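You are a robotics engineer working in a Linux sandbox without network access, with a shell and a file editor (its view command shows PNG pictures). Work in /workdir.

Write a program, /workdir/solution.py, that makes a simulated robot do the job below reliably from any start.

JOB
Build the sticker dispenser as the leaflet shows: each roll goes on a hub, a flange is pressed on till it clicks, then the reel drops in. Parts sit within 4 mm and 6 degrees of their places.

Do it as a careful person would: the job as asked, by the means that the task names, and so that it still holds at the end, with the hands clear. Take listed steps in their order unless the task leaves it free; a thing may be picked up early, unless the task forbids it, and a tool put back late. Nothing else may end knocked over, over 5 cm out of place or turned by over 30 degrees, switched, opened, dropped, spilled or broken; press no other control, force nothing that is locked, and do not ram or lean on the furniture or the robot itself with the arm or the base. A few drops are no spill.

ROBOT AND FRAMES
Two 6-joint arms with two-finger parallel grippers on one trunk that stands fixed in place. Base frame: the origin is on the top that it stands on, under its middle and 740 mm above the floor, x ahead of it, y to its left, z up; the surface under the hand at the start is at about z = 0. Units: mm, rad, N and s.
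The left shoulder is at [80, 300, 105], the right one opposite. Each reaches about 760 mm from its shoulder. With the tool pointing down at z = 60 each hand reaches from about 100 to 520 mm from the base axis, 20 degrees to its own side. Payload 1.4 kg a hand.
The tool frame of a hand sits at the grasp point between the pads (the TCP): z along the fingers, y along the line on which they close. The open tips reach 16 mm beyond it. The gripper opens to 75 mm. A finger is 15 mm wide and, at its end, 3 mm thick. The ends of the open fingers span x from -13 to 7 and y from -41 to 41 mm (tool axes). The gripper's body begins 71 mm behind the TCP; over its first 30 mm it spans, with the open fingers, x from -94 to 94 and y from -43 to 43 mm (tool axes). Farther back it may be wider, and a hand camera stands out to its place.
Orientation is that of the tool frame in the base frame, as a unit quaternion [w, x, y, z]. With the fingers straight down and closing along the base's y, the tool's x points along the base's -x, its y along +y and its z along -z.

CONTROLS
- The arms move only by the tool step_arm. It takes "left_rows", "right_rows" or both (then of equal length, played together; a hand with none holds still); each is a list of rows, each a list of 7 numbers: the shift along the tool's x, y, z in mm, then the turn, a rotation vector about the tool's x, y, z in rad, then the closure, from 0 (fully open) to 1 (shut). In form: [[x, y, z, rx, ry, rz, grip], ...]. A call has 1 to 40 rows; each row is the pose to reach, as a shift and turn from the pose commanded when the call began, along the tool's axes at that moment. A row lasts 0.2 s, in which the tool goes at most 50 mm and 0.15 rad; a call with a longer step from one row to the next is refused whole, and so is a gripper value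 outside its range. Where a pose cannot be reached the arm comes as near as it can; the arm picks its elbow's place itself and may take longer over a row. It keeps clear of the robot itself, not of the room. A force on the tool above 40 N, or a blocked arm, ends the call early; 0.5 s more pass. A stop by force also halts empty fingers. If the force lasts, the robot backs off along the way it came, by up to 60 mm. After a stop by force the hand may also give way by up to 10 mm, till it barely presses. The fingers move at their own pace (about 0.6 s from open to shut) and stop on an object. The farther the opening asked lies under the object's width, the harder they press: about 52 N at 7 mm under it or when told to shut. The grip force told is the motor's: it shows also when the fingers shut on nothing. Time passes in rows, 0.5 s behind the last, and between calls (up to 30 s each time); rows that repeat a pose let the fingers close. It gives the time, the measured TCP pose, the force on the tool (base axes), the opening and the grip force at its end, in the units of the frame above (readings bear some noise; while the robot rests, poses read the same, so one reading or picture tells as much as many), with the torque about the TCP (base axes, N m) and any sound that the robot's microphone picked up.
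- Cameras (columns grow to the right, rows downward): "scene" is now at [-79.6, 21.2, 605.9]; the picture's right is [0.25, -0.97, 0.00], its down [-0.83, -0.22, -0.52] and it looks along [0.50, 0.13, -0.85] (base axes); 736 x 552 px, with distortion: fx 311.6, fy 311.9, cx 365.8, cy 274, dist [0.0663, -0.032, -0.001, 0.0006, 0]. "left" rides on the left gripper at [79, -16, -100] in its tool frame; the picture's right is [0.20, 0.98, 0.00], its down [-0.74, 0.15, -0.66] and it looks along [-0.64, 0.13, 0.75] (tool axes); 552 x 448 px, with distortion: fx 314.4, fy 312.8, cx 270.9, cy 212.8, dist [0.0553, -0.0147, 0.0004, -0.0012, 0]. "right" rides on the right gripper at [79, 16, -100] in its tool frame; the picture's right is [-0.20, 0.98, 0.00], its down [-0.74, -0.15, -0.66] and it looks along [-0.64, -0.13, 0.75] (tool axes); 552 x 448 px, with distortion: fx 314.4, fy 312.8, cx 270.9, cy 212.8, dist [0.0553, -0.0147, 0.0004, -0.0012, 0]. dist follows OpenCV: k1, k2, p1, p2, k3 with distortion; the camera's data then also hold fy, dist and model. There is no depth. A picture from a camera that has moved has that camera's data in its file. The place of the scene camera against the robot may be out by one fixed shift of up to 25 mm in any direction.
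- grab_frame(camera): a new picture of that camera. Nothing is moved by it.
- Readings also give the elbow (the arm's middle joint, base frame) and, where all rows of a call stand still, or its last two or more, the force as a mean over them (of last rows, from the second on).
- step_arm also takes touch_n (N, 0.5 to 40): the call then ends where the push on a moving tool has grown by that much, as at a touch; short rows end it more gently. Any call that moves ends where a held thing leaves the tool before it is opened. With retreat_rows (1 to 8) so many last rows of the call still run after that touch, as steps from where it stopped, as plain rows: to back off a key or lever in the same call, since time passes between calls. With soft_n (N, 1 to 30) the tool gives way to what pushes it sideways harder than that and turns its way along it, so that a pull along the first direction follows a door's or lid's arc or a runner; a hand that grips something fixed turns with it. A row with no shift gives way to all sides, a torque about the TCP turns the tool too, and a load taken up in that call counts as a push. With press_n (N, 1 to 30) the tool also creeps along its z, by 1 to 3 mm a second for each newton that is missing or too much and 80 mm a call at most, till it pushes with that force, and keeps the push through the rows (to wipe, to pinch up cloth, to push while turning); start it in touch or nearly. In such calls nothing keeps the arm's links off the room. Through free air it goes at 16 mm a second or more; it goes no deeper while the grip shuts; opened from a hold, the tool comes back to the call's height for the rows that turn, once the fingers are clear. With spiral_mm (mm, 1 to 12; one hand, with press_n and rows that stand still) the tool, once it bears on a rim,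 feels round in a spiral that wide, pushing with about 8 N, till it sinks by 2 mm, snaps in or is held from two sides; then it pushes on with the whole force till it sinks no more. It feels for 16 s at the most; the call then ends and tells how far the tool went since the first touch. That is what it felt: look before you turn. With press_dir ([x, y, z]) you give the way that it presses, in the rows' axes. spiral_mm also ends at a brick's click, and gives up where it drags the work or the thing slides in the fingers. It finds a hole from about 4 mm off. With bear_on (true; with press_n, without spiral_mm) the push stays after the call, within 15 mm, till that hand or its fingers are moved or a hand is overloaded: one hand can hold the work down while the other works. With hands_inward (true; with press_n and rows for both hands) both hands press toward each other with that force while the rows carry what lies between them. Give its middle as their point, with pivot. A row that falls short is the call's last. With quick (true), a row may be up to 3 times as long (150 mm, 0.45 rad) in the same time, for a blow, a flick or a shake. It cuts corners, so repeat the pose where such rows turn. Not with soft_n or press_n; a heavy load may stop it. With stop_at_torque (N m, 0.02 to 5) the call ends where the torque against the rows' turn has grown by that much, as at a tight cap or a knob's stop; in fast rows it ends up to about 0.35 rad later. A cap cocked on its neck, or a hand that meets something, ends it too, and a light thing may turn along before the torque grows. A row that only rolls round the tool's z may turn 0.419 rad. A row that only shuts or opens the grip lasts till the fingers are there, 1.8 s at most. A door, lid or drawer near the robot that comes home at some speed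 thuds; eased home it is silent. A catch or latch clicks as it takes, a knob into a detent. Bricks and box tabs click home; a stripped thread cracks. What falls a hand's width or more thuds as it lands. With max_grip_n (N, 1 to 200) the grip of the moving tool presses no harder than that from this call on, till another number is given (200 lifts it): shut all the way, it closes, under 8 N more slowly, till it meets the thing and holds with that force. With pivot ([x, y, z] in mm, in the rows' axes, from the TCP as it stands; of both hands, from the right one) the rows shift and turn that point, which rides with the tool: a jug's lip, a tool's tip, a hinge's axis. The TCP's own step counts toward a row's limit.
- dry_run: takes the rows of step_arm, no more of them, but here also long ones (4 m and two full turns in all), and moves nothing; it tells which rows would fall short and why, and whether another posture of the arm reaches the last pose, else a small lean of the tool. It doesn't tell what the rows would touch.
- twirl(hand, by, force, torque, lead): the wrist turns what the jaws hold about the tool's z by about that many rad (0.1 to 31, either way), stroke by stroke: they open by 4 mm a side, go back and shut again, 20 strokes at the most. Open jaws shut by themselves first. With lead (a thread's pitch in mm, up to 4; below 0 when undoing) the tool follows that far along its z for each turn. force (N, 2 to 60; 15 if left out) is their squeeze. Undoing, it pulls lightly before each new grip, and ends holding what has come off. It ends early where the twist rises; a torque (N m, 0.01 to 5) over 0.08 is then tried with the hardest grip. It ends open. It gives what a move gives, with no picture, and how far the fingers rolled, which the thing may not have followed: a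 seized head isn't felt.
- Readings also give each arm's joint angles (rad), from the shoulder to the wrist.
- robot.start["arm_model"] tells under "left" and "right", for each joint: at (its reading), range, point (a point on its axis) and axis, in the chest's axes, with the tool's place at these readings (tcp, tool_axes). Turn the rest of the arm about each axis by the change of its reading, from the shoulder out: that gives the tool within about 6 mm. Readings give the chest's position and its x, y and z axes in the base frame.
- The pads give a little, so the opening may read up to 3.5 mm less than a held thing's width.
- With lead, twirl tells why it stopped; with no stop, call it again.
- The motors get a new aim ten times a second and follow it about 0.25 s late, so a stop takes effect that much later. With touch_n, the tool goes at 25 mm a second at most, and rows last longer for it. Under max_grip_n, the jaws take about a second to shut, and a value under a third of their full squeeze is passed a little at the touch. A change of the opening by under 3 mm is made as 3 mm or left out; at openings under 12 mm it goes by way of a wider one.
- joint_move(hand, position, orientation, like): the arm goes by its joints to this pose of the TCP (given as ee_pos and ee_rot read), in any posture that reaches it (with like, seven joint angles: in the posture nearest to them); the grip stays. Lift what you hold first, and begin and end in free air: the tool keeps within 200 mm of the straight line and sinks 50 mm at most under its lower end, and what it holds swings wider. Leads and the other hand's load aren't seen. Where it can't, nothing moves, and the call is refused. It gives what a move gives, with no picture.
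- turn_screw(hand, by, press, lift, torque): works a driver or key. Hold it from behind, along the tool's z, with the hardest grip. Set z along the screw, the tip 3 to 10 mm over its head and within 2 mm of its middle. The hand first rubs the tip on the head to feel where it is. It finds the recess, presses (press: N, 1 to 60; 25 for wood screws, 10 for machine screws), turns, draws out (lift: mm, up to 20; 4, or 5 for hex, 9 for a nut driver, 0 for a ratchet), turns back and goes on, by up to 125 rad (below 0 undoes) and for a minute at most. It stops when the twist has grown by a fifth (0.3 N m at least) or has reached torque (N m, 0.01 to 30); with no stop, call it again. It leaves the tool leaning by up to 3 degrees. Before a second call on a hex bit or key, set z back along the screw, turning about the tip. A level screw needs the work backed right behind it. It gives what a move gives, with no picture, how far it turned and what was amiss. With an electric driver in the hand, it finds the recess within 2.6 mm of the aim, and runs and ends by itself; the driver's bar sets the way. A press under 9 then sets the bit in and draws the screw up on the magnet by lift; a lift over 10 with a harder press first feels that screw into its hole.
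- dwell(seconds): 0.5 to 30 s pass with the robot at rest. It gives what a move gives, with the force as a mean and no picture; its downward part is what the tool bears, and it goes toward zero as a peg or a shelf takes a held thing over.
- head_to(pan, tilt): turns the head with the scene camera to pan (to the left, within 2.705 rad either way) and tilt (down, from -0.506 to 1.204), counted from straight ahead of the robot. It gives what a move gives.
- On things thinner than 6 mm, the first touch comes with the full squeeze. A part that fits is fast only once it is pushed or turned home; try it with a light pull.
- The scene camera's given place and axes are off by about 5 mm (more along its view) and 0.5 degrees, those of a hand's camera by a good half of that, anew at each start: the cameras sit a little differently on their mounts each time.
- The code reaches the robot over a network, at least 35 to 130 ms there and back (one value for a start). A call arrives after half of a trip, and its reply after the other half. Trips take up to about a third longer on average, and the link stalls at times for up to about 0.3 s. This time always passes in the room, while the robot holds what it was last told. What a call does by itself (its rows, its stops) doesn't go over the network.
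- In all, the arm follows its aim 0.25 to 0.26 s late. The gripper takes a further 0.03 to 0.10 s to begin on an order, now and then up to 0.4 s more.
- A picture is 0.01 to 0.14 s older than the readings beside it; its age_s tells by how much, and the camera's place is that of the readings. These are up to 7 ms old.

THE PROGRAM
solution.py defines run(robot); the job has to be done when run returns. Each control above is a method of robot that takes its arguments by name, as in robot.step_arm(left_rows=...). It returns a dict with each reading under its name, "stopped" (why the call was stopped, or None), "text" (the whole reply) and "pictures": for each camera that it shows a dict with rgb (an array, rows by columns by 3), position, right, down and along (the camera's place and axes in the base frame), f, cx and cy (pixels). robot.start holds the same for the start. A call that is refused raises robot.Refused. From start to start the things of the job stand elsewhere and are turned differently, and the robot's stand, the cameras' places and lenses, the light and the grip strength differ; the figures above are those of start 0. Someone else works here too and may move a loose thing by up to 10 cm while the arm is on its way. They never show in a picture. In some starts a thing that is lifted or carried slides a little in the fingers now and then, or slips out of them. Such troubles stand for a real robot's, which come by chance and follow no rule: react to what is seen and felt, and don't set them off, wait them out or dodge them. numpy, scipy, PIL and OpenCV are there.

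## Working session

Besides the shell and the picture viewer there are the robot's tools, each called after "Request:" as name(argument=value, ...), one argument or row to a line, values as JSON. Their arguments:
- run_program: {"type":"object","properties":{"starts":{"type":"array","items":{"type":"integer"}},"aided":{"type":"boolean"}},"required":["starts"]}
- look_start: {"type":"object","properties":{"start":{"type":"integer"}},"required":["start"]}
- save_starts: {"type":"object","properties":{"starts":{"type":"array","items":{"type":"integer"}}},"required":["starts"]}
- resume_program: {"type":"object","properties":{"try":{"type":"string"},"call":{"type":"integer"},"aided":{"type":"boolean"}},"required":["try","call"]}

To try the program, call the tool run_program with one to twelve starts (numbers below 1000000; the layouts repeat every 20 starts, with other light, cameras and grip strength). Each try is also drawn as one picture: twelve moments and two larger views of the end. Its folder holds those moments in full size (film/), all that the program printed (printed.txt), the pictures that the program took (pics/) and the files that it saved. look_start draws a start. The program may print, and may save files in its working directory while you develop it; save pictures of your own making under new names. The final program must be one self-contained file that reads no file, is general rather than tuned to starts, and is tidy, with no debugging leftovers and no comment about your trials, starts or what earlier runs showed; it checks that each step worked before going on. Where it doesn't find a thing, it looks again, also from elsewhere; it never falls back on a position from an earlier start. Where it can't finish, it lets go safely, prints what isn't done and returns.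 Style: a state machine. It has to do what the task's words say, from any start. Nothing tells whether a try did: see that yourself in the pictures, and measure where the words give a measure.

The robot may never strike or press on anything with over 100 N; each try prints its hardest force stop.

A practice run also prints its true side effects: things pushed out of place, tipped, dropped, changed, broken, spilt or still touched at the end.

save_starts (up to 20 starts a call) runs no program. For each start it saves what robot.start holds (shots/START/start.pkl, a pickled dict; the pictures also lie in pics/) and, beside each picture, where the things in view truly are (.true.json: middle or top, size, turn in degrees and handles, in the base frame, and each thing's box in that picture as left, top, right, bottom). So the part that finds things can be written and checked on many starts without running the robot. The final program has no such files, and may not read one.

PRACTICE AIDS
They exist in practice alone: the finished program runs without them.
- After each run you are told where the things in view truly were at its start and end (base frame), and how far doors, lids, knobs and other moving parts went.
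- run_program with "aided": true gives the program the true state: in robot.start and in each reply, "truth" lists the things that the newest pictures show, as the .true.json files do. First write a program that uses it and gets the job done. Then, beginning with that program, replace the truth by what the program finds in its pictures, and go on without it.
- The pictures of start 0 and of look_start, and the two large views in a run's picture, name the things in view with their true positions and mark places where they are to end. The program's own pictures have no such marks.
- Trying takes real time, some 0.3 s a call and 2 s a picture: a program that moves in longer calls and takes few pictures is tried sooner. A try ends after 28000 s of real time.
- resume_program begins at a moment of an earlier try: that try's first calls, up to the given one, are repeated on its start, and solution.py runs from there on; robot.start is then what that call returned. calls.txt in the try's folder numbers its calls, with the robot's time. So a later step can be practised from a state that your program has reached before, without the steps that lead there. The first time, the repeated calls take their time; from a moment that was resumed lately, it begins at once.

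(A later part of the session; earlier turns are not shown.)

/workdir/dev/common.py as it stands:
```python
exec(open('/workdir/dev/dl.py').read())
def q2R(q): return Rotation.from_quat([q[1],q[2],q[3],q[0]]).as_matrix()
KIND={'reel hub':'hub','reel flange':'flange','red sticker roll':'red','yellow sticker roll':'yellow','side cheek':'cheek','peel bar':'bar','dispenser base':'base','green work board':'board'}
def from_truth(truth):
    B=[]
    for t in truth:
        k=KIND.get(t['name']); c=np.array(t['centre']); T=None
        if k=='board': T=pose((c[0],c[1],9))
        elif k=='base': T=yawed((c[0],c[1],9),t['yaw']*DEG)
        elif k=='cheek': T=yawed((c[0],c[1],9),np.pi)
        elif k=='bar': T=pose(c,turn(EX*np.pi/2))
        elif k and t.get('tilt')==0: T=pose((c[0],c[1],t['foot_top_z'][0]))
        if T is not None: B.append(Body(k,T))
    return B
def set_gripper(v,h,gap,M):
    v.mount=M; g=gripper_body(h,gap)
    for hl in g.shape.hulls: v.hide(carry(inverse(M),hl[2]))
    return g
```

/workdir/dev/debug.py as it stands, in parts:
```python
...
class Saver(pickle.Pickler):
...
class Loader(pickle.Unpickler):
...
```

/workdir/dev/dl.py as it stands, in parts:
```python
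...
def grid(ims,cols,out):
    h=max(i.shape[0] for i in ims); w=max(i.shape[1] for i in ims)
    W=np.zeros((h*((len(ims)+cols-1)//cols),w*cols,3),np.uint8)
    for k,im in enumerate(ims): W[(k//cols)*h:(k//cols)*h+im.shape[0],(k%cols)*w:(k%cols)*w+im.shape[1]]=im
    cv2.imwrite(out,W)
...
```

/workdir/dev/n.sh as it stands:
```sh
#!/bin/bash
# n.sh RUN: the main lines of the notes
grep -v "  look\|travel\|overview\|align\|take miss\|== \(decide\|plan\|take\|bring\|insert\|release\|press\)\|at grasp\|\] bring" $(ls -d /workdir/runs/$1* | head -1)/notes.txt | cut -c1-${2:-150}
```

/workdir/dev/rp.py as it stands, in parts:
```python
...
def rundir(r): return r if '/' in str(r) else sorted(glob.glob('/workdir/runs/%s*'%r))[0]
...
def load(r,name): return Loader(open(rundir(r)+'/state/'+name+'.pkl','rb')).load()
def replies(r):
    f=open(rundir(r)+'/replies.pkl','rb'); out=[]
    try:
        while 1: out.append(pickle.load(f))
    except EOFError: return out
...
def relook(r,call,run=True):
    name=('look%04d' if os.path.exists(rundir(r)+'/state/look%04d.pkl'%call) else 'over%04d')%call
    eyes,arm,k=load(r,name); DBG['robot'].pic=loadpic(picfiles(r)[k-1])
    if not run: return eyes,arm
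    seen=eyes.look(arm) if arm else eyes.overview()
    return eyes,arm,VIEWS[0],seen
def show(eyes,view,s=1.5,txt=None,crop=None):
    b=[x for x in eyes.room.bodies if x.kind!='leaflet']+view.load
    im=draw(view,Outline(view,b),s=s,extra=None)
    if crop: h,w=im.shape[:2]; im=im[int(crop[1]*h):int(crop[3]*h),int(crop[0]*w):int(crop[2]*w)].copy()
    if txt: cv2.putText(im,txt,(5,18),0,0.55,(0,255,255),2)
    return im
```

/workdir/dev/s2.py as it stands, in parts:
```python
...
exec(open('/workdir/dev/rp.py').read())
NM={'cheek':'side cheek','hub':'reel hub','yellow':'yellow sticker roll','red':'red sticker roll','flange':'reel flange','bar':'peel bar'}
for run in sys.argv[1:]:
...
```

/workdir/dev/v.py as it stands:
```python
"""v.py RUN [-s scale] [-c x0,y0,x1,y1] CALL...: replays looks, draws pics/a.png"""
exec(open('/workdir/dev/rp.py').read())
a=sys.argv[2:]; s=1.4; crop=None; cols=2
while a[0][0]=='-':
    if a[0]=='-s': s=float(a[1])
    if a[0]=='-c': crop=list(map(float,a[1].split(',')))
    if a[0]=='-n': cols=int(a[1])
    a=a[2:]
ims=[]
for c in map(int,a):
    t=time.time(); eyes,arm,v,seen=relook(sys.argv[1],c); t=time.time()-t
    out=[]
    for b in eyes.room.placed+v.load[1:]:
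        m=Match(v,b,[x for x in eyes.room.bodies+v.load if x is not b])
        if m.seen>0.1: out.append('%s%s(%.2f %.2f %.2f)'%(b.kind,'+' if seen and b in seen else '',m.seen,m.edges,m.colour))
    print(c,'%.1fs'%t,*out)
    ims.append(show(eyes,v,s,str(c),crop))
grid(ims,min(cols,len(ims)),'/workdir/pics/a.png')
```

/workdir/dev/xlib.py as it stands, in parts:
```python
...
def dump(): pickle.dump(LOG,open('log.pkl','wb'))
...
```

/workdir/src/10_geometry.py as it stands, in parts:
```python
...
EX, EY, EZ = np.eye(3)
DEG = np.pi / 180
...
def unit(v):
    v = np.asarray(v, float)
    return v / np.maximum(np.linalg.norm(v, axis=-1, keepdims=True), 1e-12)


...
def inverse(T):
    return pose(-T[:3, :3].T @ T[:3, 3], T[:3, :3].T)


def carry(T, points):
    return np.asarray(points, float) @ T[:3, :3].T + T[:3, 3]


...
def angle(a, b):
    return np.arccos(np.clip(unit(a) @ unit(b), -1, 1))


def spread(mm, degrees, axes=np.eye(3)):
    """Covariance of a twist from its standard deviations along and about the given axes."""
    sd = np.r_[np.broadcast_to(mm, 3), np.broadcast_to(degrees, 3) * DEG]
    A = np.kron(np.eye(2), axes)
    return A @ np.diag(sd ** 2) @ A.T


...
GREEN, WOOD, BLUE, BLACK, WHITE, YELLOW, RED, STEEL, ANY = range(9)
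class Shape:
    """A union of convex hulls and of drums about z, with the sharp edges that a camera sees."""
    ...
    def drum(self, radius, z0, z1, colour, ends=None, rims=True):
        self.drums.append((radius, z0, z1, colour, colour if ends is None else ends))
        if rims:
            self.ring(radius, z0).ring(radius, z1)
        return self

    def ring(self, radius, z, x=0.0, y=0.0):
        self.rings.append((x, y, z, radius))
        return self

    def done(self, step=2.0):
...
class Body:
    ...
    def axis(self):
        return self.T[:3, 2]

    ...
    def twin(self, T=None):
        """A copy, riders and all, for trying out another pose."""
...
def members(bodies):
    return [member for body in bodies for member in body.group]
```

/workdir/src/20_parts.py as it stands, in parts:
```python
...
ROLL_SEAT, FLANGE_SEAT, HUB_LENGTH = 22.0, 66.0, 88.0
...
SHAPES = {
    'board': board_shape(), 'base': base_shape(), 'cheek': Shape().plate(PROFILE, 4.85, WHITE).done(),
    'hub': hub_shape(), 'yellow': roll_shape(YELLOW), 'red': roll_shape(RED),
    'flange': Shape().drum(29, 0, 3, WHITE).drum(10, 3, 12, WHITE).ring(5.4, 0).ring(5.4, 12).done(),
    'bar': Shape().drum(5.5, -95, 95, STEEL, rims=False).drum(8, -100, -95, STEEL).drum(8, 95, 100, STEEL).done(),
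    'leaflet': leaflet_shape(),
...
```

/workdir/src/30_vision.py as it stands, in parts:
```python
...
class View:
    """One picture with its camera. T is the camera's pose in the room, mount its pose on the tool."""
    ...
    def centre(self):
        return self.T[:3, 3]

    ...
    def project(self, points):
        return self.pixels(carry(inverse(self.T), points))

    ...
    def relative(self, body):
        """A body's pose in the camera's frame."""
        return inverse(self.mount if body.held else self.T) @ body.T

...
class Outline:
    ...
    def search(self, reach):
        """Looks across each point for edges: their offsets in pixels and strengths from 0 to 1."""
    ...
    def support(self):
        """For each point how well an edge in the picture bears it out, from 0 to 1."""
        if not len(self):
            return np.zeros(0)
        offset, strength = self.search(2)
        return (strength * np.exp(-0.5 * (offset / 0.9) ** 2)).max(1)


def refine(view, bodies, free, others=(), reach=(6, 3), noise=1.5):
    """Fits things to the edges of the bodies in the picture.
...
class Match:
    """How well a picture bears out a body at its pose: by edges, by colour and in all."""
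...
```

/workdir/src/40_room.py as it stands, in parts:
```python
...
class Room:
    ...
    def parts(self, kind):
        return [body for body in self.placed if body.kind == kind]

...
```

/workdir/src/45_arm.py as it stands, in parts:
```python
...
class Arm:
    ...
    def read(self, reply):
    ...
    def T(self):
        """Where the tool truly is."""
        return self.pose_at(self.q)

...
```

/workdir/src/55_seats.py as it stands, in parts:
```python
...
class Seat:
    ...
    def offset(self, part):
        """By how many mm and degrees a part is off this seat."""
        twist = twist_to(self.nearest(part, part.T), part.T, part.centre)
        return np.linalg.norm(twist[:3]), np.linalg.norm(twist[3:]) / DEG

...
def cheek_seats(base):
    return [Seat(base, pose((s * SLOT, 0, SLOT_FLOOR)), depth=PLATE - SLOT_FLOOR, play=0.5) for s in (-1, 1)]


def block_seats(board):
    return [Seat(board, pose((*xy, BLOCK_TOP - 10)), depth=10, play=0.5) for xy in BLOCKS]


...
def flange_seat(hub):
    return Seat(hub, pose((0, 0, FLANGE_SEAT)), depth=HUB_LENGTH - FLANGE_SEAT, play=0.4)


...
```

View /workdir/pics/a.png

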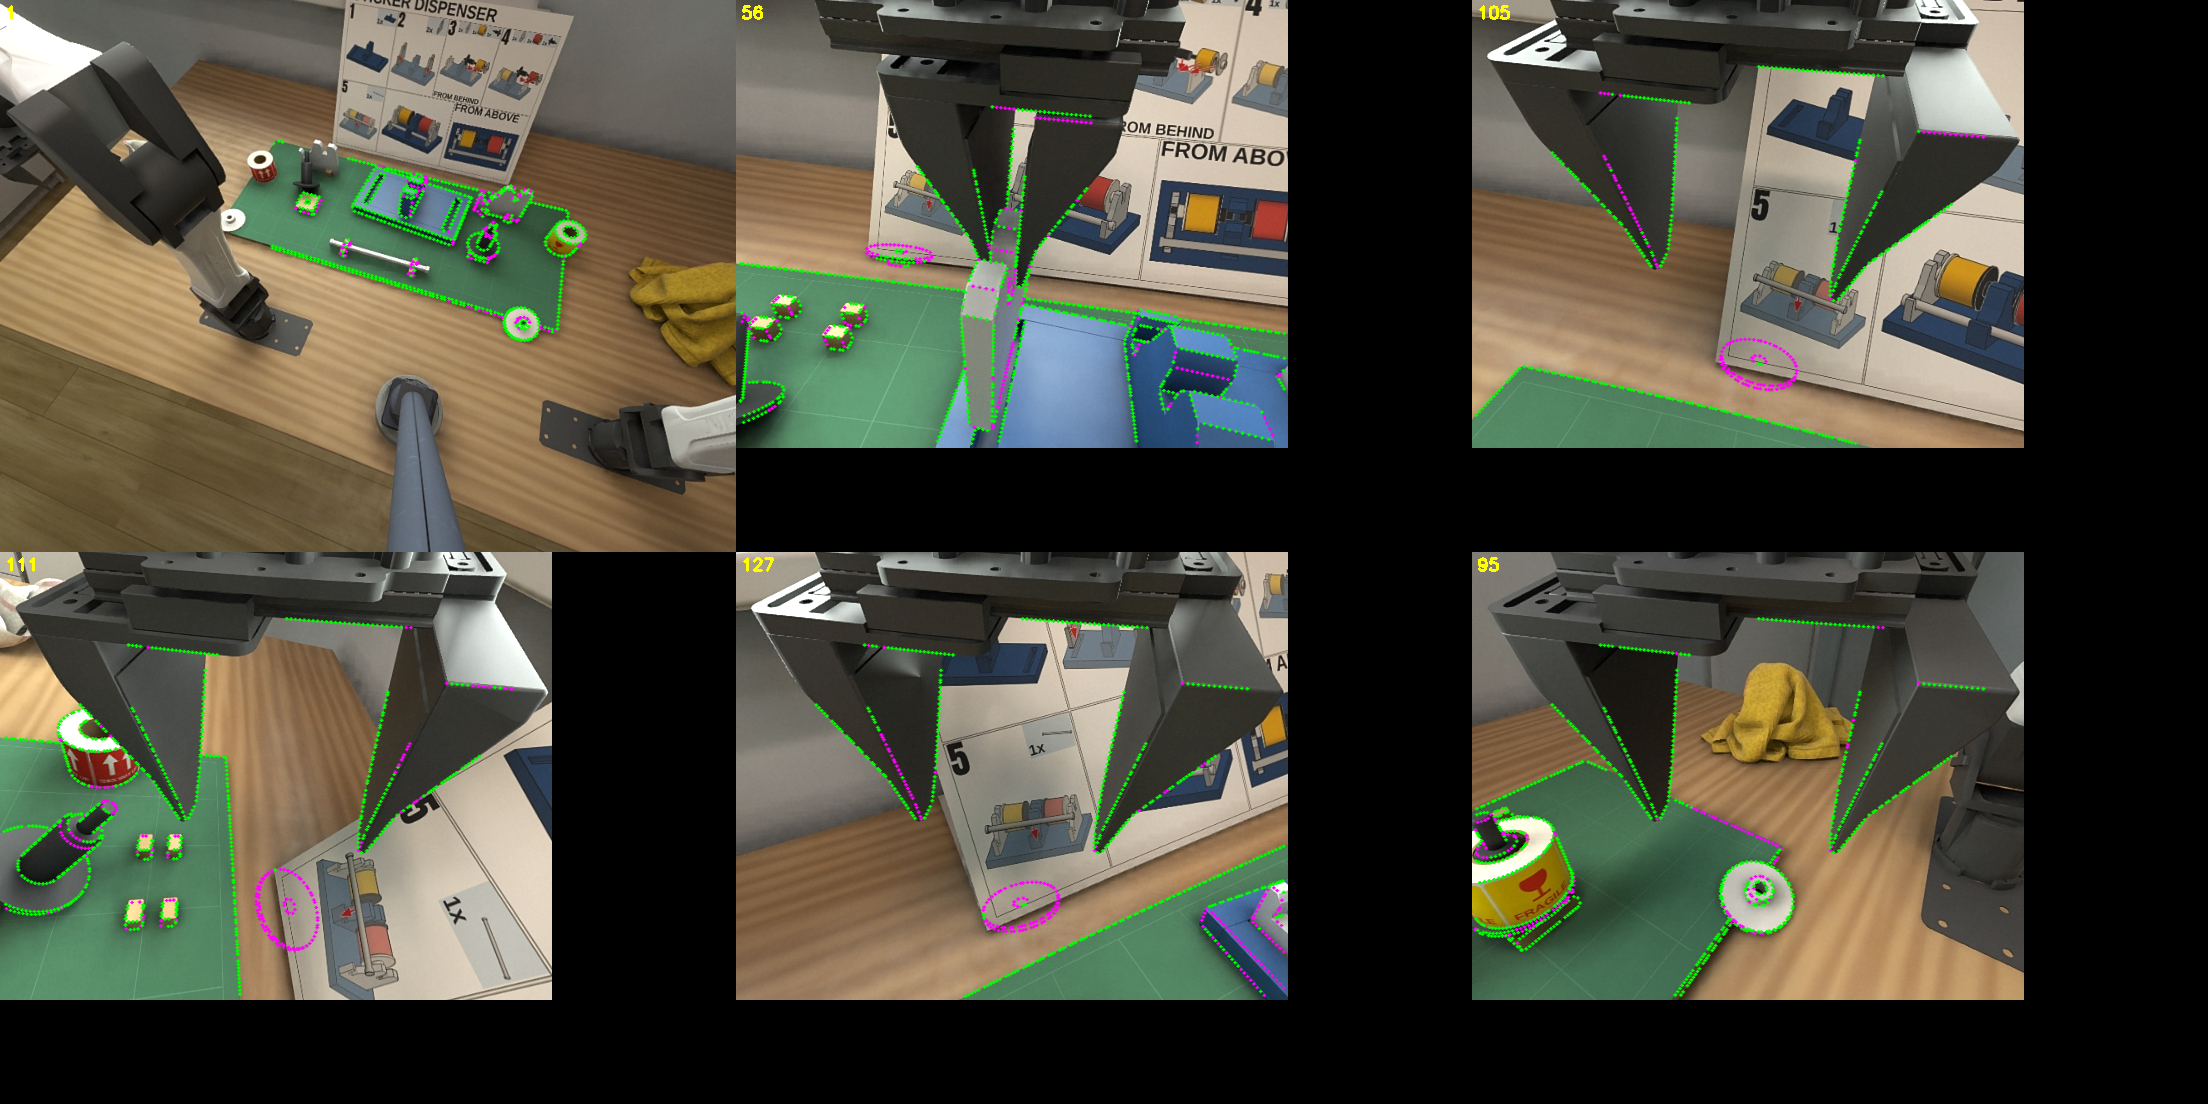

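```bash
cd /workdir && python3 dev/v.py 017_start36 -s 2.4 -c 0.3,0.45,0.7,0.95 -n 2 215 218 226 238 >/dev/null && echo ok
```

```text
ok
```

View /workdir/pics/a.png

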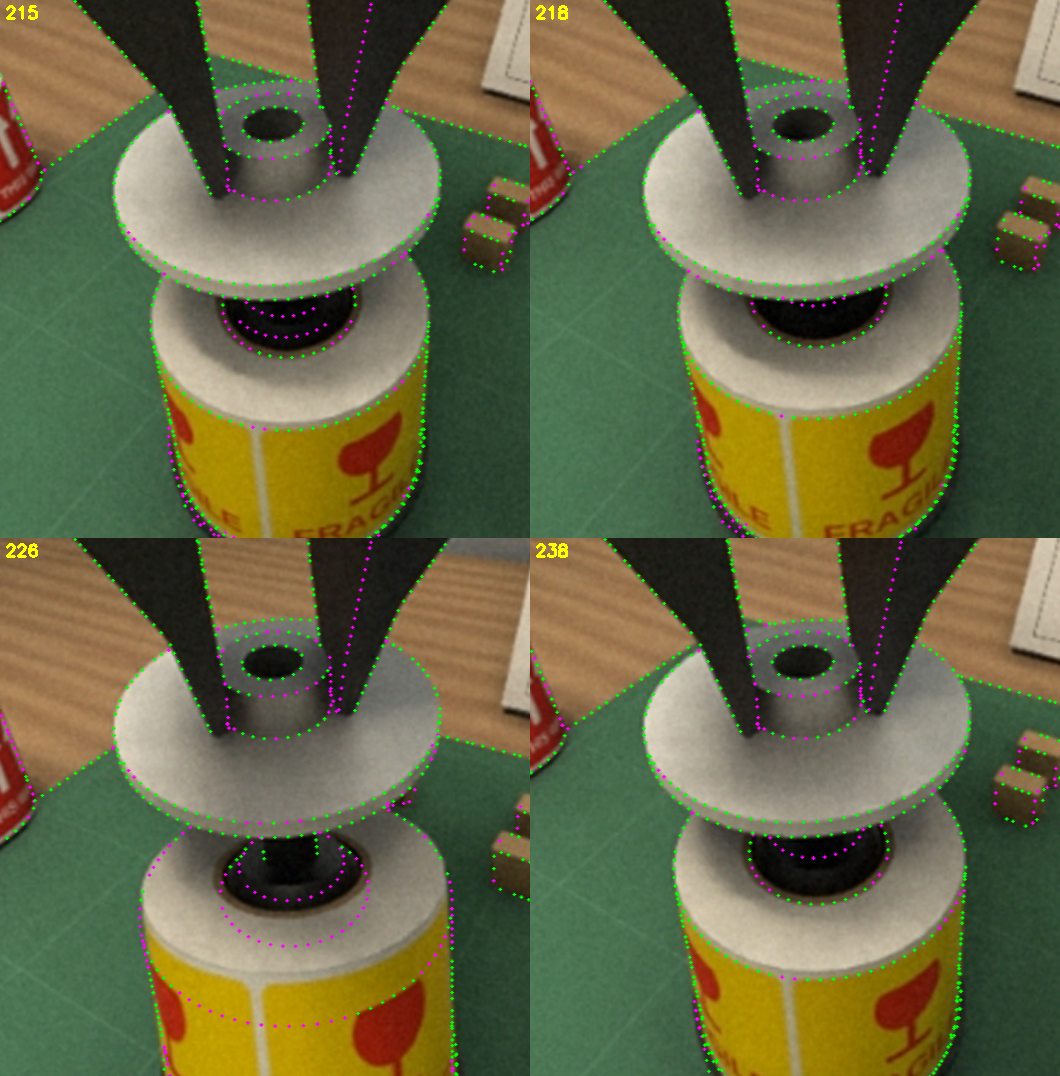

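```bash
cd /workdir && cat > dev/f2.py <<'E'
"""bias of the model at insertions: offset (along sight, across) at the aim, and after entering"""
exec(open('/workdir/dev/rp.py').read())
import re
kind=sys.argv[1]
for d in sorted(sum([glob.glob('/workdir/runs/%s*'%a) for a in sys.argv[2:]],[])):
    if not os.path.exists(d+'/notes.txt'): continue
    out=[]
    for l in open(d+'/notes.txt'):
        m=re.match(r'\[(\d+) \d+s\] entered (\d) (\S+) of (\S+)',l)
        if not m or not os.path.exists(d+'/state/look%04d.pkl'%int(m[1])): continue
        if float(m[4])!={'flange':22,'hub':10,'cheek':14}[kind]: continue
        eyes,arm,v,seen=relook(d,int(m[1]))
        if kind=='flange': seats=[flange_seat(h) for h in eyes.room.parts('hub')]
        elif kind=='hub': seats=block_seats(eyes.room.board)
        else: seats=cheek_seats(eyes.room.parts('base')[0])
        p=(arm.T@arm.load.T)[:3,3]; s=min(seats,key=lambda s:np.linalg.norm(s.T[:3,3]-p))
        o=carry(inverse(s.T),p); o[2]=0; o=s.T[:3,:3]@o; a=unit((p-v.centre)*[1,1,0])
        if kind=='cheek': a=s.T[:3,1]*np.sign(s.T[:3,1]@a)
        ok=float(m[3])<float(m[4])-3
        out.append('%s%s(%.1f %.1f|%.1f)%s'%(arm.name[0] if m[2]=='0' else '','IN' if ok else '',o@a,o@np.cross(EZ,a),float(m[3]),' ;' if ok else ''))
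    if out: print(d[-11:],*out)
E
python3 dev/f2.py flange 014 015 017 2>&1 | cut -c1-330
```

```text
017_start21 lIN(-0.2 -0.1|14.4) ; lIN(-1.4 0.7|15.2) ;
017_start24 lIN(-1.2 -0.2|15.4) ; lIN(-0.7 0.8|15.2) ;
017_start25 rIN(0.5 0.2|15.5) ; rIN(0.4 -0.3|16.0) ;
017_start28 rIN(-0.8 -0.4|15.7) ;
017_start30 rIN(-0.0 0.1|14.8) ;
017_start32 rIN(0.1 -0.4|15.6) ; lIN(-0.6 -0.6|15.5) ;
017_start33 r(0.5 1.1|22.4) (1.2 0.2|23.0) (0.3 -0.1|22.0) (-0.2 -0.9|22.1) (-0.2 -1.1|22.1) (-0.6 -1.5|22.2) r(0.9 0.2|22.5) (9.3 2.1|24.2) (-0.2 -1.7|21.9) (-0.4 -2.2|22.2) (-1.1 -1.8|22.5) (-1.1 -2.0|22.7)
017_start34 lIN(-0.5 0.3|14.4) ; rIN(-0.4 0.2|13.5) ;
017_start36 r(0.7 0.2|22.6) (1.7 -0.8|23.5) (0.2 -0.3|22.5) (-0.2 -0.1|22.6) (-0.8 0.5|22.4) (-1.2 0.2|22.6) r(0.5 0.3|22.4) (11.1 0.1|24.1) (3.4 0.2|22.5) (2.6 0.6|22.3) (1.2 0.0|22.4) (0.8 0.4|22.2)
017_start37 rIN(-1.4 0.3|15.3) ;
017_start38 lIN(0.1 -0.1|15.1) ; rIN(-0.2 0.1|15.4) ;
```

```bash
cd /workdir && cat > /tmp/a.py <<'E'
exec(open('/workdir/dev/rp.py').read())
import re
for r in ('017_start36','017_start33'):
  rep=replies(r)
  for l in open(rundir(r)+'/notes.txt'):
    m=re.match(r'\[(\d+) \d+s\] entered (\d) (\S+) of 22',l)
    if m:
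        c=int(m[1]); tr=rep[c-1][2]['truth']; eyes,arm,v,seen=relook(r,c)
        W=arm.load.twin(arm.T@arm.load.T)
        f=min([t for t in tr if t['name']=='reel flange'],key=lambda t:np.linalg.norm(t['centre']-W.centre))
        h=min([t for t in tr if t['name']=='reel hub'],key=lambda t:np.linalg.norm(t['centre']-W.centre))
        ro=min([t for t in tr if 'roll' in t['name']],key=lambda t:np.linalg.norm(t['centre']-W.centre))
        hub=min(eyes.room.parts('hub'),key=lambda b:np.linalg.norm(b.centre-W.centre))
        print(c,'true f-h',np.subtract(f['centre'],h['centre']),'r-h',np.subtract(ro['centre'],h['centre']),'tilt',f.get('tilt'),h.get('tilt'),'| model',W.centre-hub.centre,hub.riders[0].centre-hub.centre,round(angle(W.axis,EZ)/DEG,1),'sight',unit((W.centre-v.centre)*[1,1,0]))
E
python3 /tmp/a.py | awk 'NR%2==1'; dev/n.sh 017_start33 | grep -A3 "PLAN the flange" | head -12
```

```text
134 true f-h [ 2.  3. 50.] r-h [ 1.  0. -1.] tilt 1 0 | model [ 0.4  0.5 50.8] [-1.4 -2.2 -0.4] 0.6 sight [ 0.8  0.6 -0. ]
148 true f-h [ 3.  2. 50.] r-h [ 1.  0. -1.] tilt 0 0 | model [ 0.3 -0.3 50.7] [-1.7 -2.3 -0.3] 0.4 sight [ 0.8  0.6 -0. ]
164 true f-h [ 2.  3. 50.] r-h [ 1.  1. -1.] tilt 0 0 | model [-1.  -0.2 50.6] [-1.8 -2.2 -0.6] 0.5 sight [ 0.8  0.6 -0. ]
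218 true f-h [ 3.  2. 50.] r-h [ 0. -1. -1.] tilt 1 1 | model [ 0.1  0.4 50.5] [-2.8 -2.5 -0.6] 1.0 sight [ 0.8  0.6 -0. ]
238 true f-h [ 4.  4. 50.] r-h [-1.  0. -1.] tilt 3 1 | model [ 2.1  1.7 50.6] [-3.6 -2.8 -0.5] 2.6 sight [ 0.8  0.6 -0. ]
266 true f-h [ 5.  4. 50.] r-h [ 0.  0. -1.] tilt 3 0 | model [ 1.1  1.  50.6] [-4.7 -3.7 -0. ] 2.8 sight [ 0.8  0.6 -0. ]
161 true f-h [ 3.  1. 50.] r-h [ 0.  0. -1.] tilt 0 0 | model [ 0.2  1.3 50.6] [-2.7 -0.2 -0.5] 0.6 sight [ 0.9  0.4 -0. ]
175 true f-h [ 3. -1. 50.] r-h [ 0.  0. -1.] tilt 0 0 | model [ 0.4  0.1 50.2] [-2.8  0.1 -0.5] 0.2 sight [ 0.9  0.4 -0. ]
191 true f-h [ 3. -1. 50.] r-h [ 1.  0. -1.] tilt 0 0 | model [ 0.2 -1.  50.3] [-2.9 -0.1 -0.7] 0.5 sight [ 0.9  0.4 -0. ]
226 true f-h [ 4.  1. 50.] r-h [ 1.  0. -1.] tilt 1 2 | model [ 0.8  0.6 50.6] [-2.8 -0.1 -0.2] 1.2 sight [ 0.9  0.4 -0. ]
251 true f-h [ 4.  0. 51.] r-h [ 0.  0. -1.] tilt 1 0 | model [ 0.  -1.6 50.1] [-3.9 -1.3 -0.6] 1.4 sight [ 0.9  0.4 -0. ]
291 true f-h [ 4. -1. 51.] r-h [ 1.  0. -1.] tilt 2 1 | model [-0.7 -2.3 50.7] [-4.3 -1.7 -0.2] 2.3 sight [ 0.9  0.4 -0. ]
[140 231s] PLAN the flange on the yellow roll | flange [276.2  55.4  15.1] right lean -12 cost 7.78 to [335.8 -89.8  77.5] hub
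[149 243s] gap 17.6 20 53.5
[161 256s] entered 0 22.44 of 22.0 [1.2 0.  4.3]
[166 278s] REPLY step_arm None the right tool went since the first touch: [-0.7, -0.6, 0.1]
--
[213 390s] PLAN the flange on the yellow roll | flange [ 274.5 -560.4   15.7] right lean -18 cost 7.55 to [337.4 -89.2  77.4] hub
[217 397s] gap 18.9 20 54.0
[226 410s] entered 0 22.5 of 22.0 [0.7 0.1 5.7]
[230 420s] REPLY step_arm None the right tool went since the first touch: [8.2, 4.5, 0.7]
```

```bash
cd /workdir && cat > /tmp/a.py <<'E'
exec(open('/workdir/dev/rp.py').read())
r='017_start36'
for f in sorted(glob.glob(rundir(r)+'/state/look*.pkl')):
    c=int(f[-8:-4])
    if not 75<c<140: continue
    eyes,arm,k=load(r,'look%04d'%c); room=eyes.room
    for hub in room.parts('hub'):
        s=min(block_seats(room.board),key=lambda s:s.offset(hub)[0])
        if s.offset(hub)[0]<8: print(c,'hub',hub.centre-carry(s.T,hub.shape.middle),'tilt %.1f'%(angle(hub.axis,EZ)/DEG),hub.snug,np.sqrt(np.diag(hub.cov))[:3],*[x.centre-carry(s.T,(0,0,43)) for x in hub.riders+[y for y in room.parts('yellow') if np.linalg.norm(y.centre-hub.centre)<20]])
E
python3 /tmp/a.py; dev/n.sh 017_start36 | sed -n 18,34p
```

```text
77 hub [-0.2  0.  -0. ] tilt 0.0 True [0.1 0.1 0.1]
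79 hub [-0.2  0.1 -0. ] tilt 0.0 True [0.1 0.1 0.1]
81 hub [-0.2  0.1 -0. ] tilt 0.0 True [0.1 0.1 0.1]
85 hub [-0.2  0.1 -0. ] tilt 0.0 True [0.1 0.1 0.1]
87 hub [-0.2  0.1 -0. ] tilt 0.0 True [0.1 0.1 0.1]
89 hub [-0.2  0.1 -0. ] tilt 0.0 True [0.1 0.1 0.1]
93 hub [-0.2  0.1 -0. ] tilt 0.0 True [0.1 0.1 0.1]
96 hub [-0.2  0.1 -0. ] tilt 0.0 True [0.1 0.1 0.1]
103 hub [-0.2  0.1 -0. ] tilt 0.0 True [0.1 0.1 0.1]
105 hub [-0.2  0.1 -0. ] tilt 0.0 True [0.1 0.1 0.1]
107 hub [-0. -0. -0.] tilt 0.0 True [0.2 0.2 0.1]
109 hub [-0.1  0.  -0. ] tilt 0.0 True [0.2 0.2 0.1]
111 hub [-0.1  0.1 -0. ] tilt 0.0 True [0.2 0.2 0.1]
115 hub [-0.1  0.1 -0. ] tilt 0.0 True [0.7 0.7 0.1] [-0.1  0.1 -0. ]
118 hub [ 0.6  0.8 -0. ] tilt 0.0 True [0.2 0.2 0.1] [-1.3 -1.   0.5]
120 hub [ 0.6  0.8 -0. ] tilt 0.0 True [0.2 0.2 0.1] [-1.3 -1.   0.5]
127 hub [ 0.6  0.8 -0. ] tilt 0.0 True [0.2 0.2 0.1] [-1.3 -1.   0.5]
129 hub [ 0.6  0.8 -0. ] tilt 0.0 True [0.2 0.2 0.1] [-1.3 -1.   0.5]
131 hub [ 1.  1. -0.] tilt 0.0 True [0.2 0.2 0.1] [-0.4 -0.9  0.5]
132 hub [ 1.2  1.1 -0. ] tilt 0.1 True [0.2 0.2 0.1] [-0.1 -1.   0.5]
134 hub [ 1.3  1.1 -0.1] tilt 0.1 True [0.2 0.2 0.1] [-0.1 -1.1  0.5]
137 hub [ 1.4  1.2 -0.1] tilt 0.1 True [0.2 0.2 0.1] [-0.1 -1.   0.4]
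[93 164s] == verify (149/248)
[93 164s] left cheek True True [174.5   0.4] [0.6 0.4] true [87.  -0.  45.5] err [-0.5  0.2 -0. ]
[94 164s] workplaces [52.1 35.9 20.2]
[94 164s] PLAN the yellow roll | yellow [ 420. -557.   30.] right lean -24 cost 5.05 to [331.4 -33.7  33. ] hub
[101 180s] gap 52.8 54 21.3
[111 195s] entered 0 56.89 of 66.0 [1.6 2.2 0. ]
[112 200s] seated 0.54 [0.6 1.7 4.9]
[115 203s] == verify (186/295)
[115 203s] left yellow True False [2.7 1.8] [404.8   1.8] true [-184.   -40.    44.5] err [-0.1  1.8 -1.1]
[116 203s] PLAN the flange on the yellow roll | flange [241.2  76.5  15. ] right lean -12 cost 7.84 to [332.2 -33.   77. ] hub
[125 215s] gap 18.6 20 56.7
[134 226s] entered 0 22.61 of 22.0 [1.9 1.8 5.9]
[139 248s] REPLY step_arm None the right tool went since the first touch: [-0.7, -1.7, 0.2]
[140 248s] entered 1 23.48 of 22.0 [-2.6 -4.1  7.3]
[147 272s] REPLY step_arm None the right tool went since the first touch: [-0.3, -0.1, -0.1]
[148 272s] entered 2 22.51 of 22.0 [ 0.  -1.1 10.5]
[155 296s] REPLY step_arm None the right tool went since the first touch: [0.0, 0.2, 0.4]
```

```bash
cd /workdir && cat > /tmp/a.py <<'E'
exec(open('/workdir/dev/rp.py').read())
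ims=[]
for r,c in (('017_start36',115),('017_start36',129),('017_start37',207)):
    eyes,arm,v,seen=relook(r,c)
    ro=min([b for b in members(eyes.room.placed) if b.kind in('red','yellow')],key=lambda b:np.linalg.norm(b.centre-v.centre))
    x,y=v.project(carry(ro.T,(0,0,42))).astype(int); s=4
    h=75
    raw=cv2.resize(v.rgb[...,::-1],None,fx=s,fy=s,interpolation=cv2.INTER_CUBIC)
    im=show(eyes,v,s)
    for a in (raw,im): ims.append(np.pad(a,((400,400),(400,400),(0,0)))[400+(y-h)*s:400+(y+h)*s,400+(x-h)*s:400+(x+h)*s].copy())
grid(ims[::2]+ims[1::2],3,'/workdir/pics/a.png')
E
python3 /tmp/a.py
```

```text
(no output)
```

View /workdir/pics/a.png

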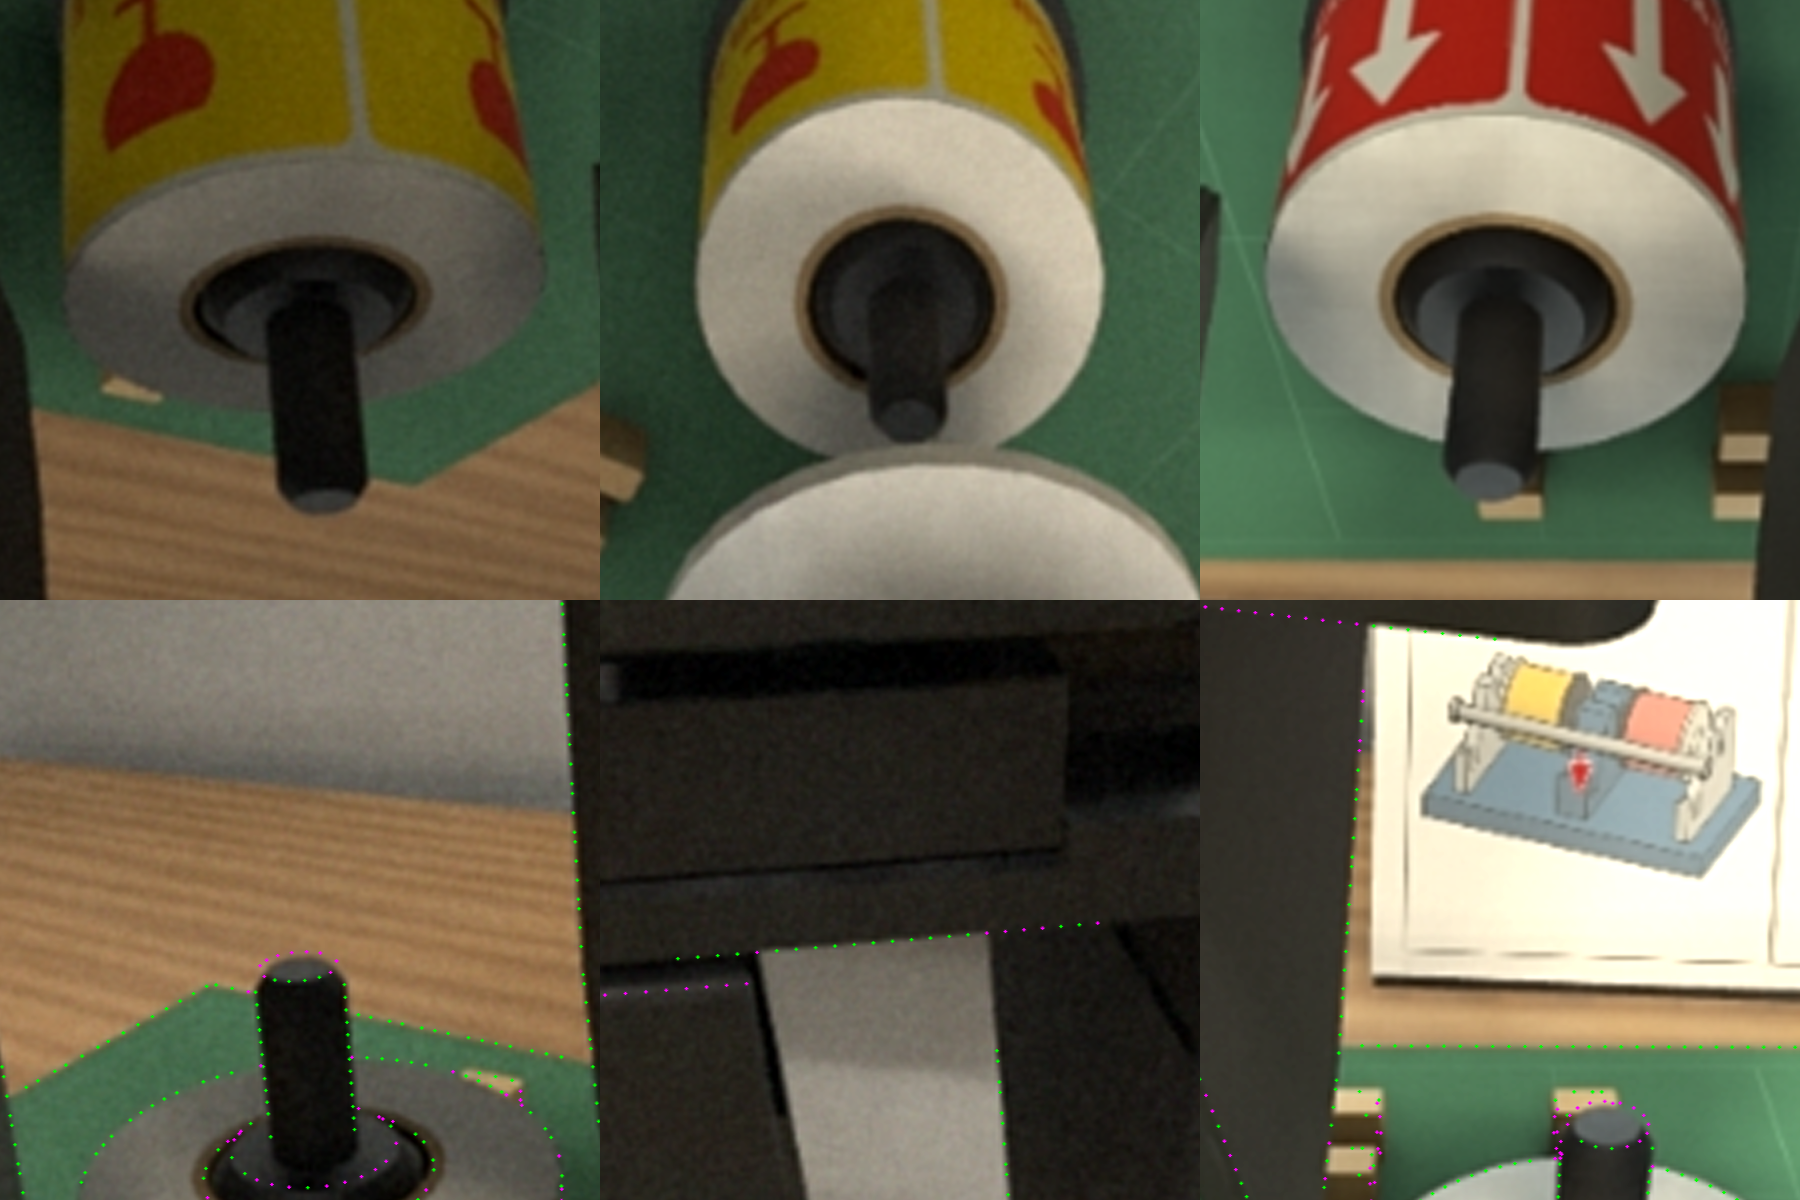

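```bash
cd /workdir && cat > dev/g1.py <<'E'
"""collects near views with their models, for calibration"""
exec(open('/workdir/dev/rp.py').read())
out=[]
for d in sorted(glob.glob('/workdir/runs/017*')):
    n=0
    for f in sorted(glob.glob(d+'/state/look*.pkl')):
        c=int(f[-8:-4])
        if c>240: break
        eyes,arm,k=load(d,'look%04d'%c); cam=arm.T@arm.mount
        def near(b): p=carry(inverse(cam),b.centre); return np.linalg.norm(p)<270 and p[2]>0.85*np.linalg.norm(p)
        if not any(near(b) and b.kind in('hub','red','yellow','flange') for b in eyes.room.placed): continue
        n+=1
        if n%3: continue
        eyes,arm,v,seen=relook(d,c)
        out.append((d[-2:],c,dict(rgb=v.rgb,f=v.focal[0],fy=v.focal[1],cx=v.middle[0],cy=v.middle[1],dist=v.lens,right=EX,down=EY,along=EZ,position=EX),v.T,v.mount,v.hidden,v.load,eyes.room,[b for b in seen if not b.held]))
Saver(open('/workdir/dev/calviews.pkl','wb')).dump(out); print(len(out))
E
time python3 dev/g1.py
```

```text
151
real	1m2.318s
user	1m21.140s
sys	0m1.483s
```

```bash
cd /workdir && cat > dev/g2.py <<'E'
exec(open('/workdir/dev/rp.py').read())
def trial(tag=''):
    data=Loader(open('/workdir/dev/calviews.pkl','rb')).load(); res=defaultdict(list); cls=defaultdict(list)
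    for run,c,pic,T,M,hid,load_,room,seen in data:
        v=View(pic); v.T,v.mount,v.hidden,v.load=T,M,hid,load_; v.cov=spread(1.5,0.4)
        for b in members(seen):
            if b.kind not in('hub','red','yellow','flange') or np.linalg.norm(b.centre-v.centre)>270 or angle(b.axis,EZ)>3*DEG and angle(b.axis,-EZ)>3*DEG: continue
            if b.kind=='hub' and not b.snug: continue
            z0=b.centre[2]
            want={'hub':[55],'flange':[6,15,83]}.get(b.kind,[30,54]); want=min(want,key=lambda w:abs(w-z0))
            if abs(want-z0)>2.5: continue
            others=[x for x in members(room.bodies) if x is not b]
            riders={x:x.riders for x in members(room.bodies)}
            for x in riders: x.riders=[]
            if Match(v,b,others+load_).seen>0.3:
                fixed=[room.board]+[x for x in members(seen) if x.kind in('base','cheek')]
                home=b.T; b.cov=spread(4,0.3); v.T=T
                refine(v,fixed,{v:T},others+[b]+load_,reach=(3,2))
                o,cov=refine(v,[b],{b:home},others+load_,reach=(3,2))
                key=('roll' if b.kind in('red','yellow') else b.kind)+('+' if b.kind=='hub' and riders[b] else '')
                a=unit((b.centre-v.centre)*[1,1,0])
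                along=(b.centre-min([carry(s.T,(0,0,44)) for s in block_seats(room.board)],key=lambda p:np.linalg.norm(p-b.centre)))@a if want in(54,55) else np.nan
                res[key].append((b.centre[2]-want,along,o.support().mean()))
                if len(o):
                    off,st=o.search(2); k=(st*np.exp(-0.5*(off/1.5)**2)).argmax(1); i=np.arange(len(o)); off,st=off[i,k],st[i,k]
                    R=v.relative(b)[:3,:3]; rad=unit(o.points*[1,1,0]); eye=inverse(v.relative(b))[:3,3]
                    out=np.sign(np.einsum('ni,nij,nj->n',o.across,o.slope,rad@R.T)); mm=off*out*o.X[:,2]/v.focal[0]
                    side=rad@unit(eye*[1,1,0]); flip=b.axis[2]<0
                    for p,t,m,s,sd in zip(o.points,o.tangents,mm,st,side):
                        z=42-p[2] if flip else p[2]
                        if s>0.4: cls[key,round(np.hypot(*p[:2]),1),'side' if abs(t[2])>0.9 else '%.1f'%z,'' if abs(t[2])>0.9 else 'near' if sd>0.6 else 'far' if sd<-0.6 else 'lat'].append(m)
                b.T=home
            for x in riders: x.riders=riders[x]
    print(tag,*['%s n%d z%.2f±%.2f along%.2f±%.2f sup%.2f |'%(k,len(r),np.median(np.array(r)[:,0]),np.std(np.array(r)[:,0]),np.nanmedian(np.array(r)[:,1]),np.nanstd(np.array(r)[:,1]),np.mean(np.array(r)[:,2])) for k,r in sorted(res.items())])
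    return cls
def classes(cls):
    last=None
    for k,m in sorted(cls.items()):
        if len(m)>40:
            print(('\n%s r%s z%s:'%k[:3]) if k[:3]!=last else '',k[3],'%.2f(%d)'%(np.median(m),len(m)),end=''); last=k[:3]
    print()
import warnings; warnings.simplefilter('ignore')
if __name__=='__main__' and len(sys.argv)>1: classes(trial())
E
time python3 dev/g2.py 1
```

```text
 flange n22 z0.23±0.33 alongnan±nan sup0.70 | hub n26 z-0.15±0.35 along-0.09±0.38 sup0.63 | roll n61 z0.47±0.65 along-0.99±1.21 sup0.79 |

flange r5.4 z12.0: far -0.30(52) lat -0.29(102) near -0.24(94)
flange r10.0 z12.0: far -0.03(51) lat -0.01(102) near 0.06(176)
flange r10.0 z3.0: lat -0.01(64) near 0.05(178)
flange r10.0 zside:  -0.07(51)
flange r29.0 z0.0: lat -0.05(228) near -0.28(434)
flange r29.0 z3.0: far 0.00(482) lat 0.05(628) near 0.07(536)
hub r4.8 zside:  0.05(220)
hub r9.5 z66.0: lat -0.04(74) near -0.00(87)
hub r11.8 z22.0: lat -0.01(122) near 0.07(202)
hub r11.8 z63.0: lat 0.11(77)
hub r11.8 zside:  -0.04(677)
hub r11.9 zside:  -0.01(41)
hub r28.9 z19.0: lat -0.02(295) near -0.03(464)
hub r28.9 z22.0: far 0.03(163) lat 0.02(687) near 0.00(524)
roll r13.0 z42.0: far 0.15(208) lat -0.28(362) near -0.00(549)
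roll r27.0 z0.0: lat 0.16(591) near -0.07(1193)
roll r27.0 z42.0: far -0.09(470) lat -0.02(1134) near 0.04(1245)
roll r27.0 zside:  0.09(1837)
real	0m7.792s
user	0m7.592s
sys	0m0.355s
```

```bash
cd /workdir && cat > /tmp/a.py <<'E'
exec(open('/workdir/dev/g2.py').read())
def roll(colour,r,d,rings):
    s=Shape().drum(r,0,42,colour,WHITE,rims=False).ring(r,d).ring(r,42-d)
    for q in rings: s.ring(q,0).ring(q,42)
    return s.done()
def hub():
    shape = Shape().drum(4.85, 0, 10, BLACK).drum(9.9, 10, 19, BLACK).drum(28.9, 19, ROLL_SEAT, BLACK)
    shape.drum(11.85, ROLL_SEAT, 63, BLACK).drum(9.5, 63, FLANGE_SEAT, BLACK, rims=False).ring(9.5, FLANGE_SEAT)
    return shape.drum(4.85, FLANGE_SEAT, HUB_LENGTH - 1.6, BLACK, rims=False).drum(3.3,85,88,BLACK,rims=False).ring(3.3, HUB_LENGTH).done()
SHAPES['hub']=hub()
SHAPES['flange']=Shape().drum(29.1, 0, 3, WHITE,rims=False).ring(29.1,3).ring(29,0.3).drum(10, 3, 12, WHITE).ring(5.15, 0).ring(5.15, 12).done()
for r,d,rings in ((27,0,(12.5,14.1)),(27.2,0,(12.5,14.1)),(27.2,0.5,(12.5,14.1)),(27.2,0.5,(14.1,)),(27.2,0.5,(12.5,)),(27.1,0.8,(12.5,14.1))):
    SHAPES['red']=roll(RED,r,d,rings); SHAPES['yellow']=roll(YELLOW,r,d,rings)
    c=trial(str((r,d,rings)))
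    if (r,d,len(rings))==(27.2,0.5,2): keep=c
classes(keep)
E
python3 /tmp/a.py
```

```text
(27, 0, (12.5, 14.1)) flange n22 z-0.11±0.35 alongnan±nan sup0.72 | hub n26 z0.04±0.31 along-0.21±0.35 sup0.63 | roll n61 z0.89±0.72 along-1.06±1.18 sup0.76 |
(27.2, 0, (12.5, 14.1)) flange n22 z-0.11±0.35 alongnan±nan sup0.72 | hub n26 z0.04±0.31 along-0.21±0.35 sup0.63 | roll n61 z0.12±0.62 along-0.41±1.19 sup0.76 |
(27.2, 0.5, (12.5, 14.1)) flange n22 z-0.11±0.35 alongnan±nan sup0.72 | hub n26 z0.04±0.31 along-0.21±0.35 sup0.63 | roll n61 z0.46±0.77 along-1.00±1.39 sup0.77 |
(27.2, 0.5, (14.1,)) flange n22 z-0.11±0.35 alongnan±nan sup0.72 | hub n26 z0.04±0.31 along-0.21±0.35 sup0.63 | roll n61 z0.41±0.74 along-1.01±1.44 sup0.78 |
(27.2, 0.5, (12.5,)) flange n22 z-0.11±0.35 alongnan±nan sup0.72 | hub n26 z0.04±0.31 along-0.21±0.35 sup0.63 | roll n61 z0.37±0.72 along-0.96±1.41 sup0.79 |
(27.1, 0.8, (12.5, 14.1)) flange n22 z-0.11±0.35 alongnan±nan sup0.72 | hub n26 z0.04±0.31 along-0.21±0.35 sup0.63 | roll n61 z1.00±0.83 along-1.60±1.29 sup0.76 |

flange r5.2 z12.0: far -0.06(50) lat -0.06(99) near -0.05(90)
flange r10.0 z12.0: far 0.01(61) lat -0.01(105) near 0.06(176)
flange r10.0 z3.0: lat 0.01(62) near 0.05(177)
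flange r10.0 zside:  -0.04(55)
flange r29.0 z0.3: lat -0.02(202) near -0.27(440)
flange r29.1 z3.0: far 0.00(476) lat 0.03(630) near 0.04(538)
hub r4.8 zside:  0.01(195)
hub r9.5 z66.0: lat -0.04(70) near -0.02(88)
hub r11.8 z22.0: lat -0.01(119) near 0.08(202)
hub r11.8 z63.0: lat 0.10(73)
hub r11.8 zside:  -0.03(633)
hub r11.9 zside:  -0.08(83)
hub r28.9 z19.0: lat -0.03(296) near -0.03(465)
hub r28.9 z22.0: far 0.02(164) lat 0.02(687) near 0.00(523)
roll r12.5 z42.0: far 0.33(192) lat 0.18(335) near 0.03(504)
roll r14.1 z42.0: far -0.58(231) lat 0.03(401) near -0.18(537)
roll r27.2 z0.5: lat 0.09(624) near 0.09(1258)
roll r27.2 z41.5: far 0.08(470) lat -0.08(1148) near 0.01(1302)
roll r27.2 zside:  -0.03(1843)
```

```bash
cd /workdir && for d in runs/01[3-7]*; do grep -h "entered [1-9]\|first touch" $d/notes.txt | awk -v d=$(basename $d) '/first touch/{s="S"; next} {printf "%s%s:%s/%s ", s, $4,$5,$7; s=""; n++} END{if(n) print " <- " d}'; done | cut -c1-250; cat > /tmp/a.py <<'E'
exec(open('/workdir/dev/g2.py').read())
def roll(colour,r,d,rings):
    s=Shape().drum(r,0,42,colour,WHITE,rims=False).ring(r,d).ring(r,42-d)
    for q in rings: s.ring(q,0).ring(q,42)
    return s.done()
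for r,d,rings in ((27.2,0,(12.7,)),(27.25,0,(13.9,)),(27.25,0,()),(27.2,-0.2,(12.6,)),(27.3,0,(12.6,14))):
    SHAPES['red']=roll(RED,r,d,rings); SHAPES['yellow']=roll(YELLOW,r,d,rings)
    c=trial(str((r,d,rings)))
E
python3 /tmp/a.py | sed 's/flange.*| roll/roll/'
```

```text
1:14.8/22.0  <- 013_start10
1:2.08/10 1:21.14/22.0 2:14.65/22.0  <- 013_start13
1:3.24/10  <- 013_start15
1:10.11/10 2:0.34/10 1:2.49/10  <- 013_start18
1:9.85/10 2:9.88/10 3:9.88/10 4:2.92/10 1:9.54/10 2:1.25/10 1:7.16/16  <- 013_start2
1:3.09/10  <- 017_start21
1:2.75/10  <- 017_start25
1:7.77/14.0  <- 017_start28
1:1.67/10  <- 017_start30
1:3.2/10 S1:10.55/10 S2:10.7/10 S3:10.75/10 S4:1.14/10 1:13.91/24  <- 017_start32
1:6.87/14.0 S1:23.02/22.0 S2:22.03/22.0 S3:22.11/22.0 S4:22.1/22.0 S5:22.17/22.0 S1:24.23/22.0 S2:21.93/22.0 S3:22.23/22.0 S4:22.54/22.0 S5:22.69/22.0 S1:9.18/10 S2:8.83/10 S3:8.54/10 S4:8.19/10 S5:8.04/10 S1:7.78/10 S2:7.98/10 S3:7.67/10 S4:7.64/10 
1:2.94/10  <- 017_start34
S1:23.48/22.0 S2:22.51/22.0 S3:22.58/22.0 S4:22.42/22.0 S5:22.56/22.0 S1:24.1/22.0 S2:22.47/22.0 S3:22.26/22.0 S4:22.45/22.0 S5:22.24/22.0  <- 017_start36
1:3.53/10  <- 017_start37
S1:10.05/10 S2:10.14/10 S3:10.08/10 S4:10.02/10 S5:0.31/10  <- 017_start38
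(27.2, 0, (12.7,)) roll n61 z-0.15±0.59 along-0.37±1.24 sup0.80 |
(27.25, 0, (13.9,)) roll n61 z-0.23±0.64 along-0.20±1.23 sup0.78 |
(27.25, 0, ()) roll n61 z-0.29±0.54 along-0.22±1.23 sup0.82 |
(27.2, -0.2, (12.6,)) roll n61 z-0.31±0.55 along-0.31±1.13 sup0.79 |
(27.3, 0, (12.6, 14)) roll n61 z-0.25±0.64 along-0.07±1.23 sup0.77 |grep: runs/014_start18/notes.txt: No such file or directory
grep: runs/015_start18/notes.txt: No such file or directory
grep: runs/016_start18/notes.txt: No such file or directory
```

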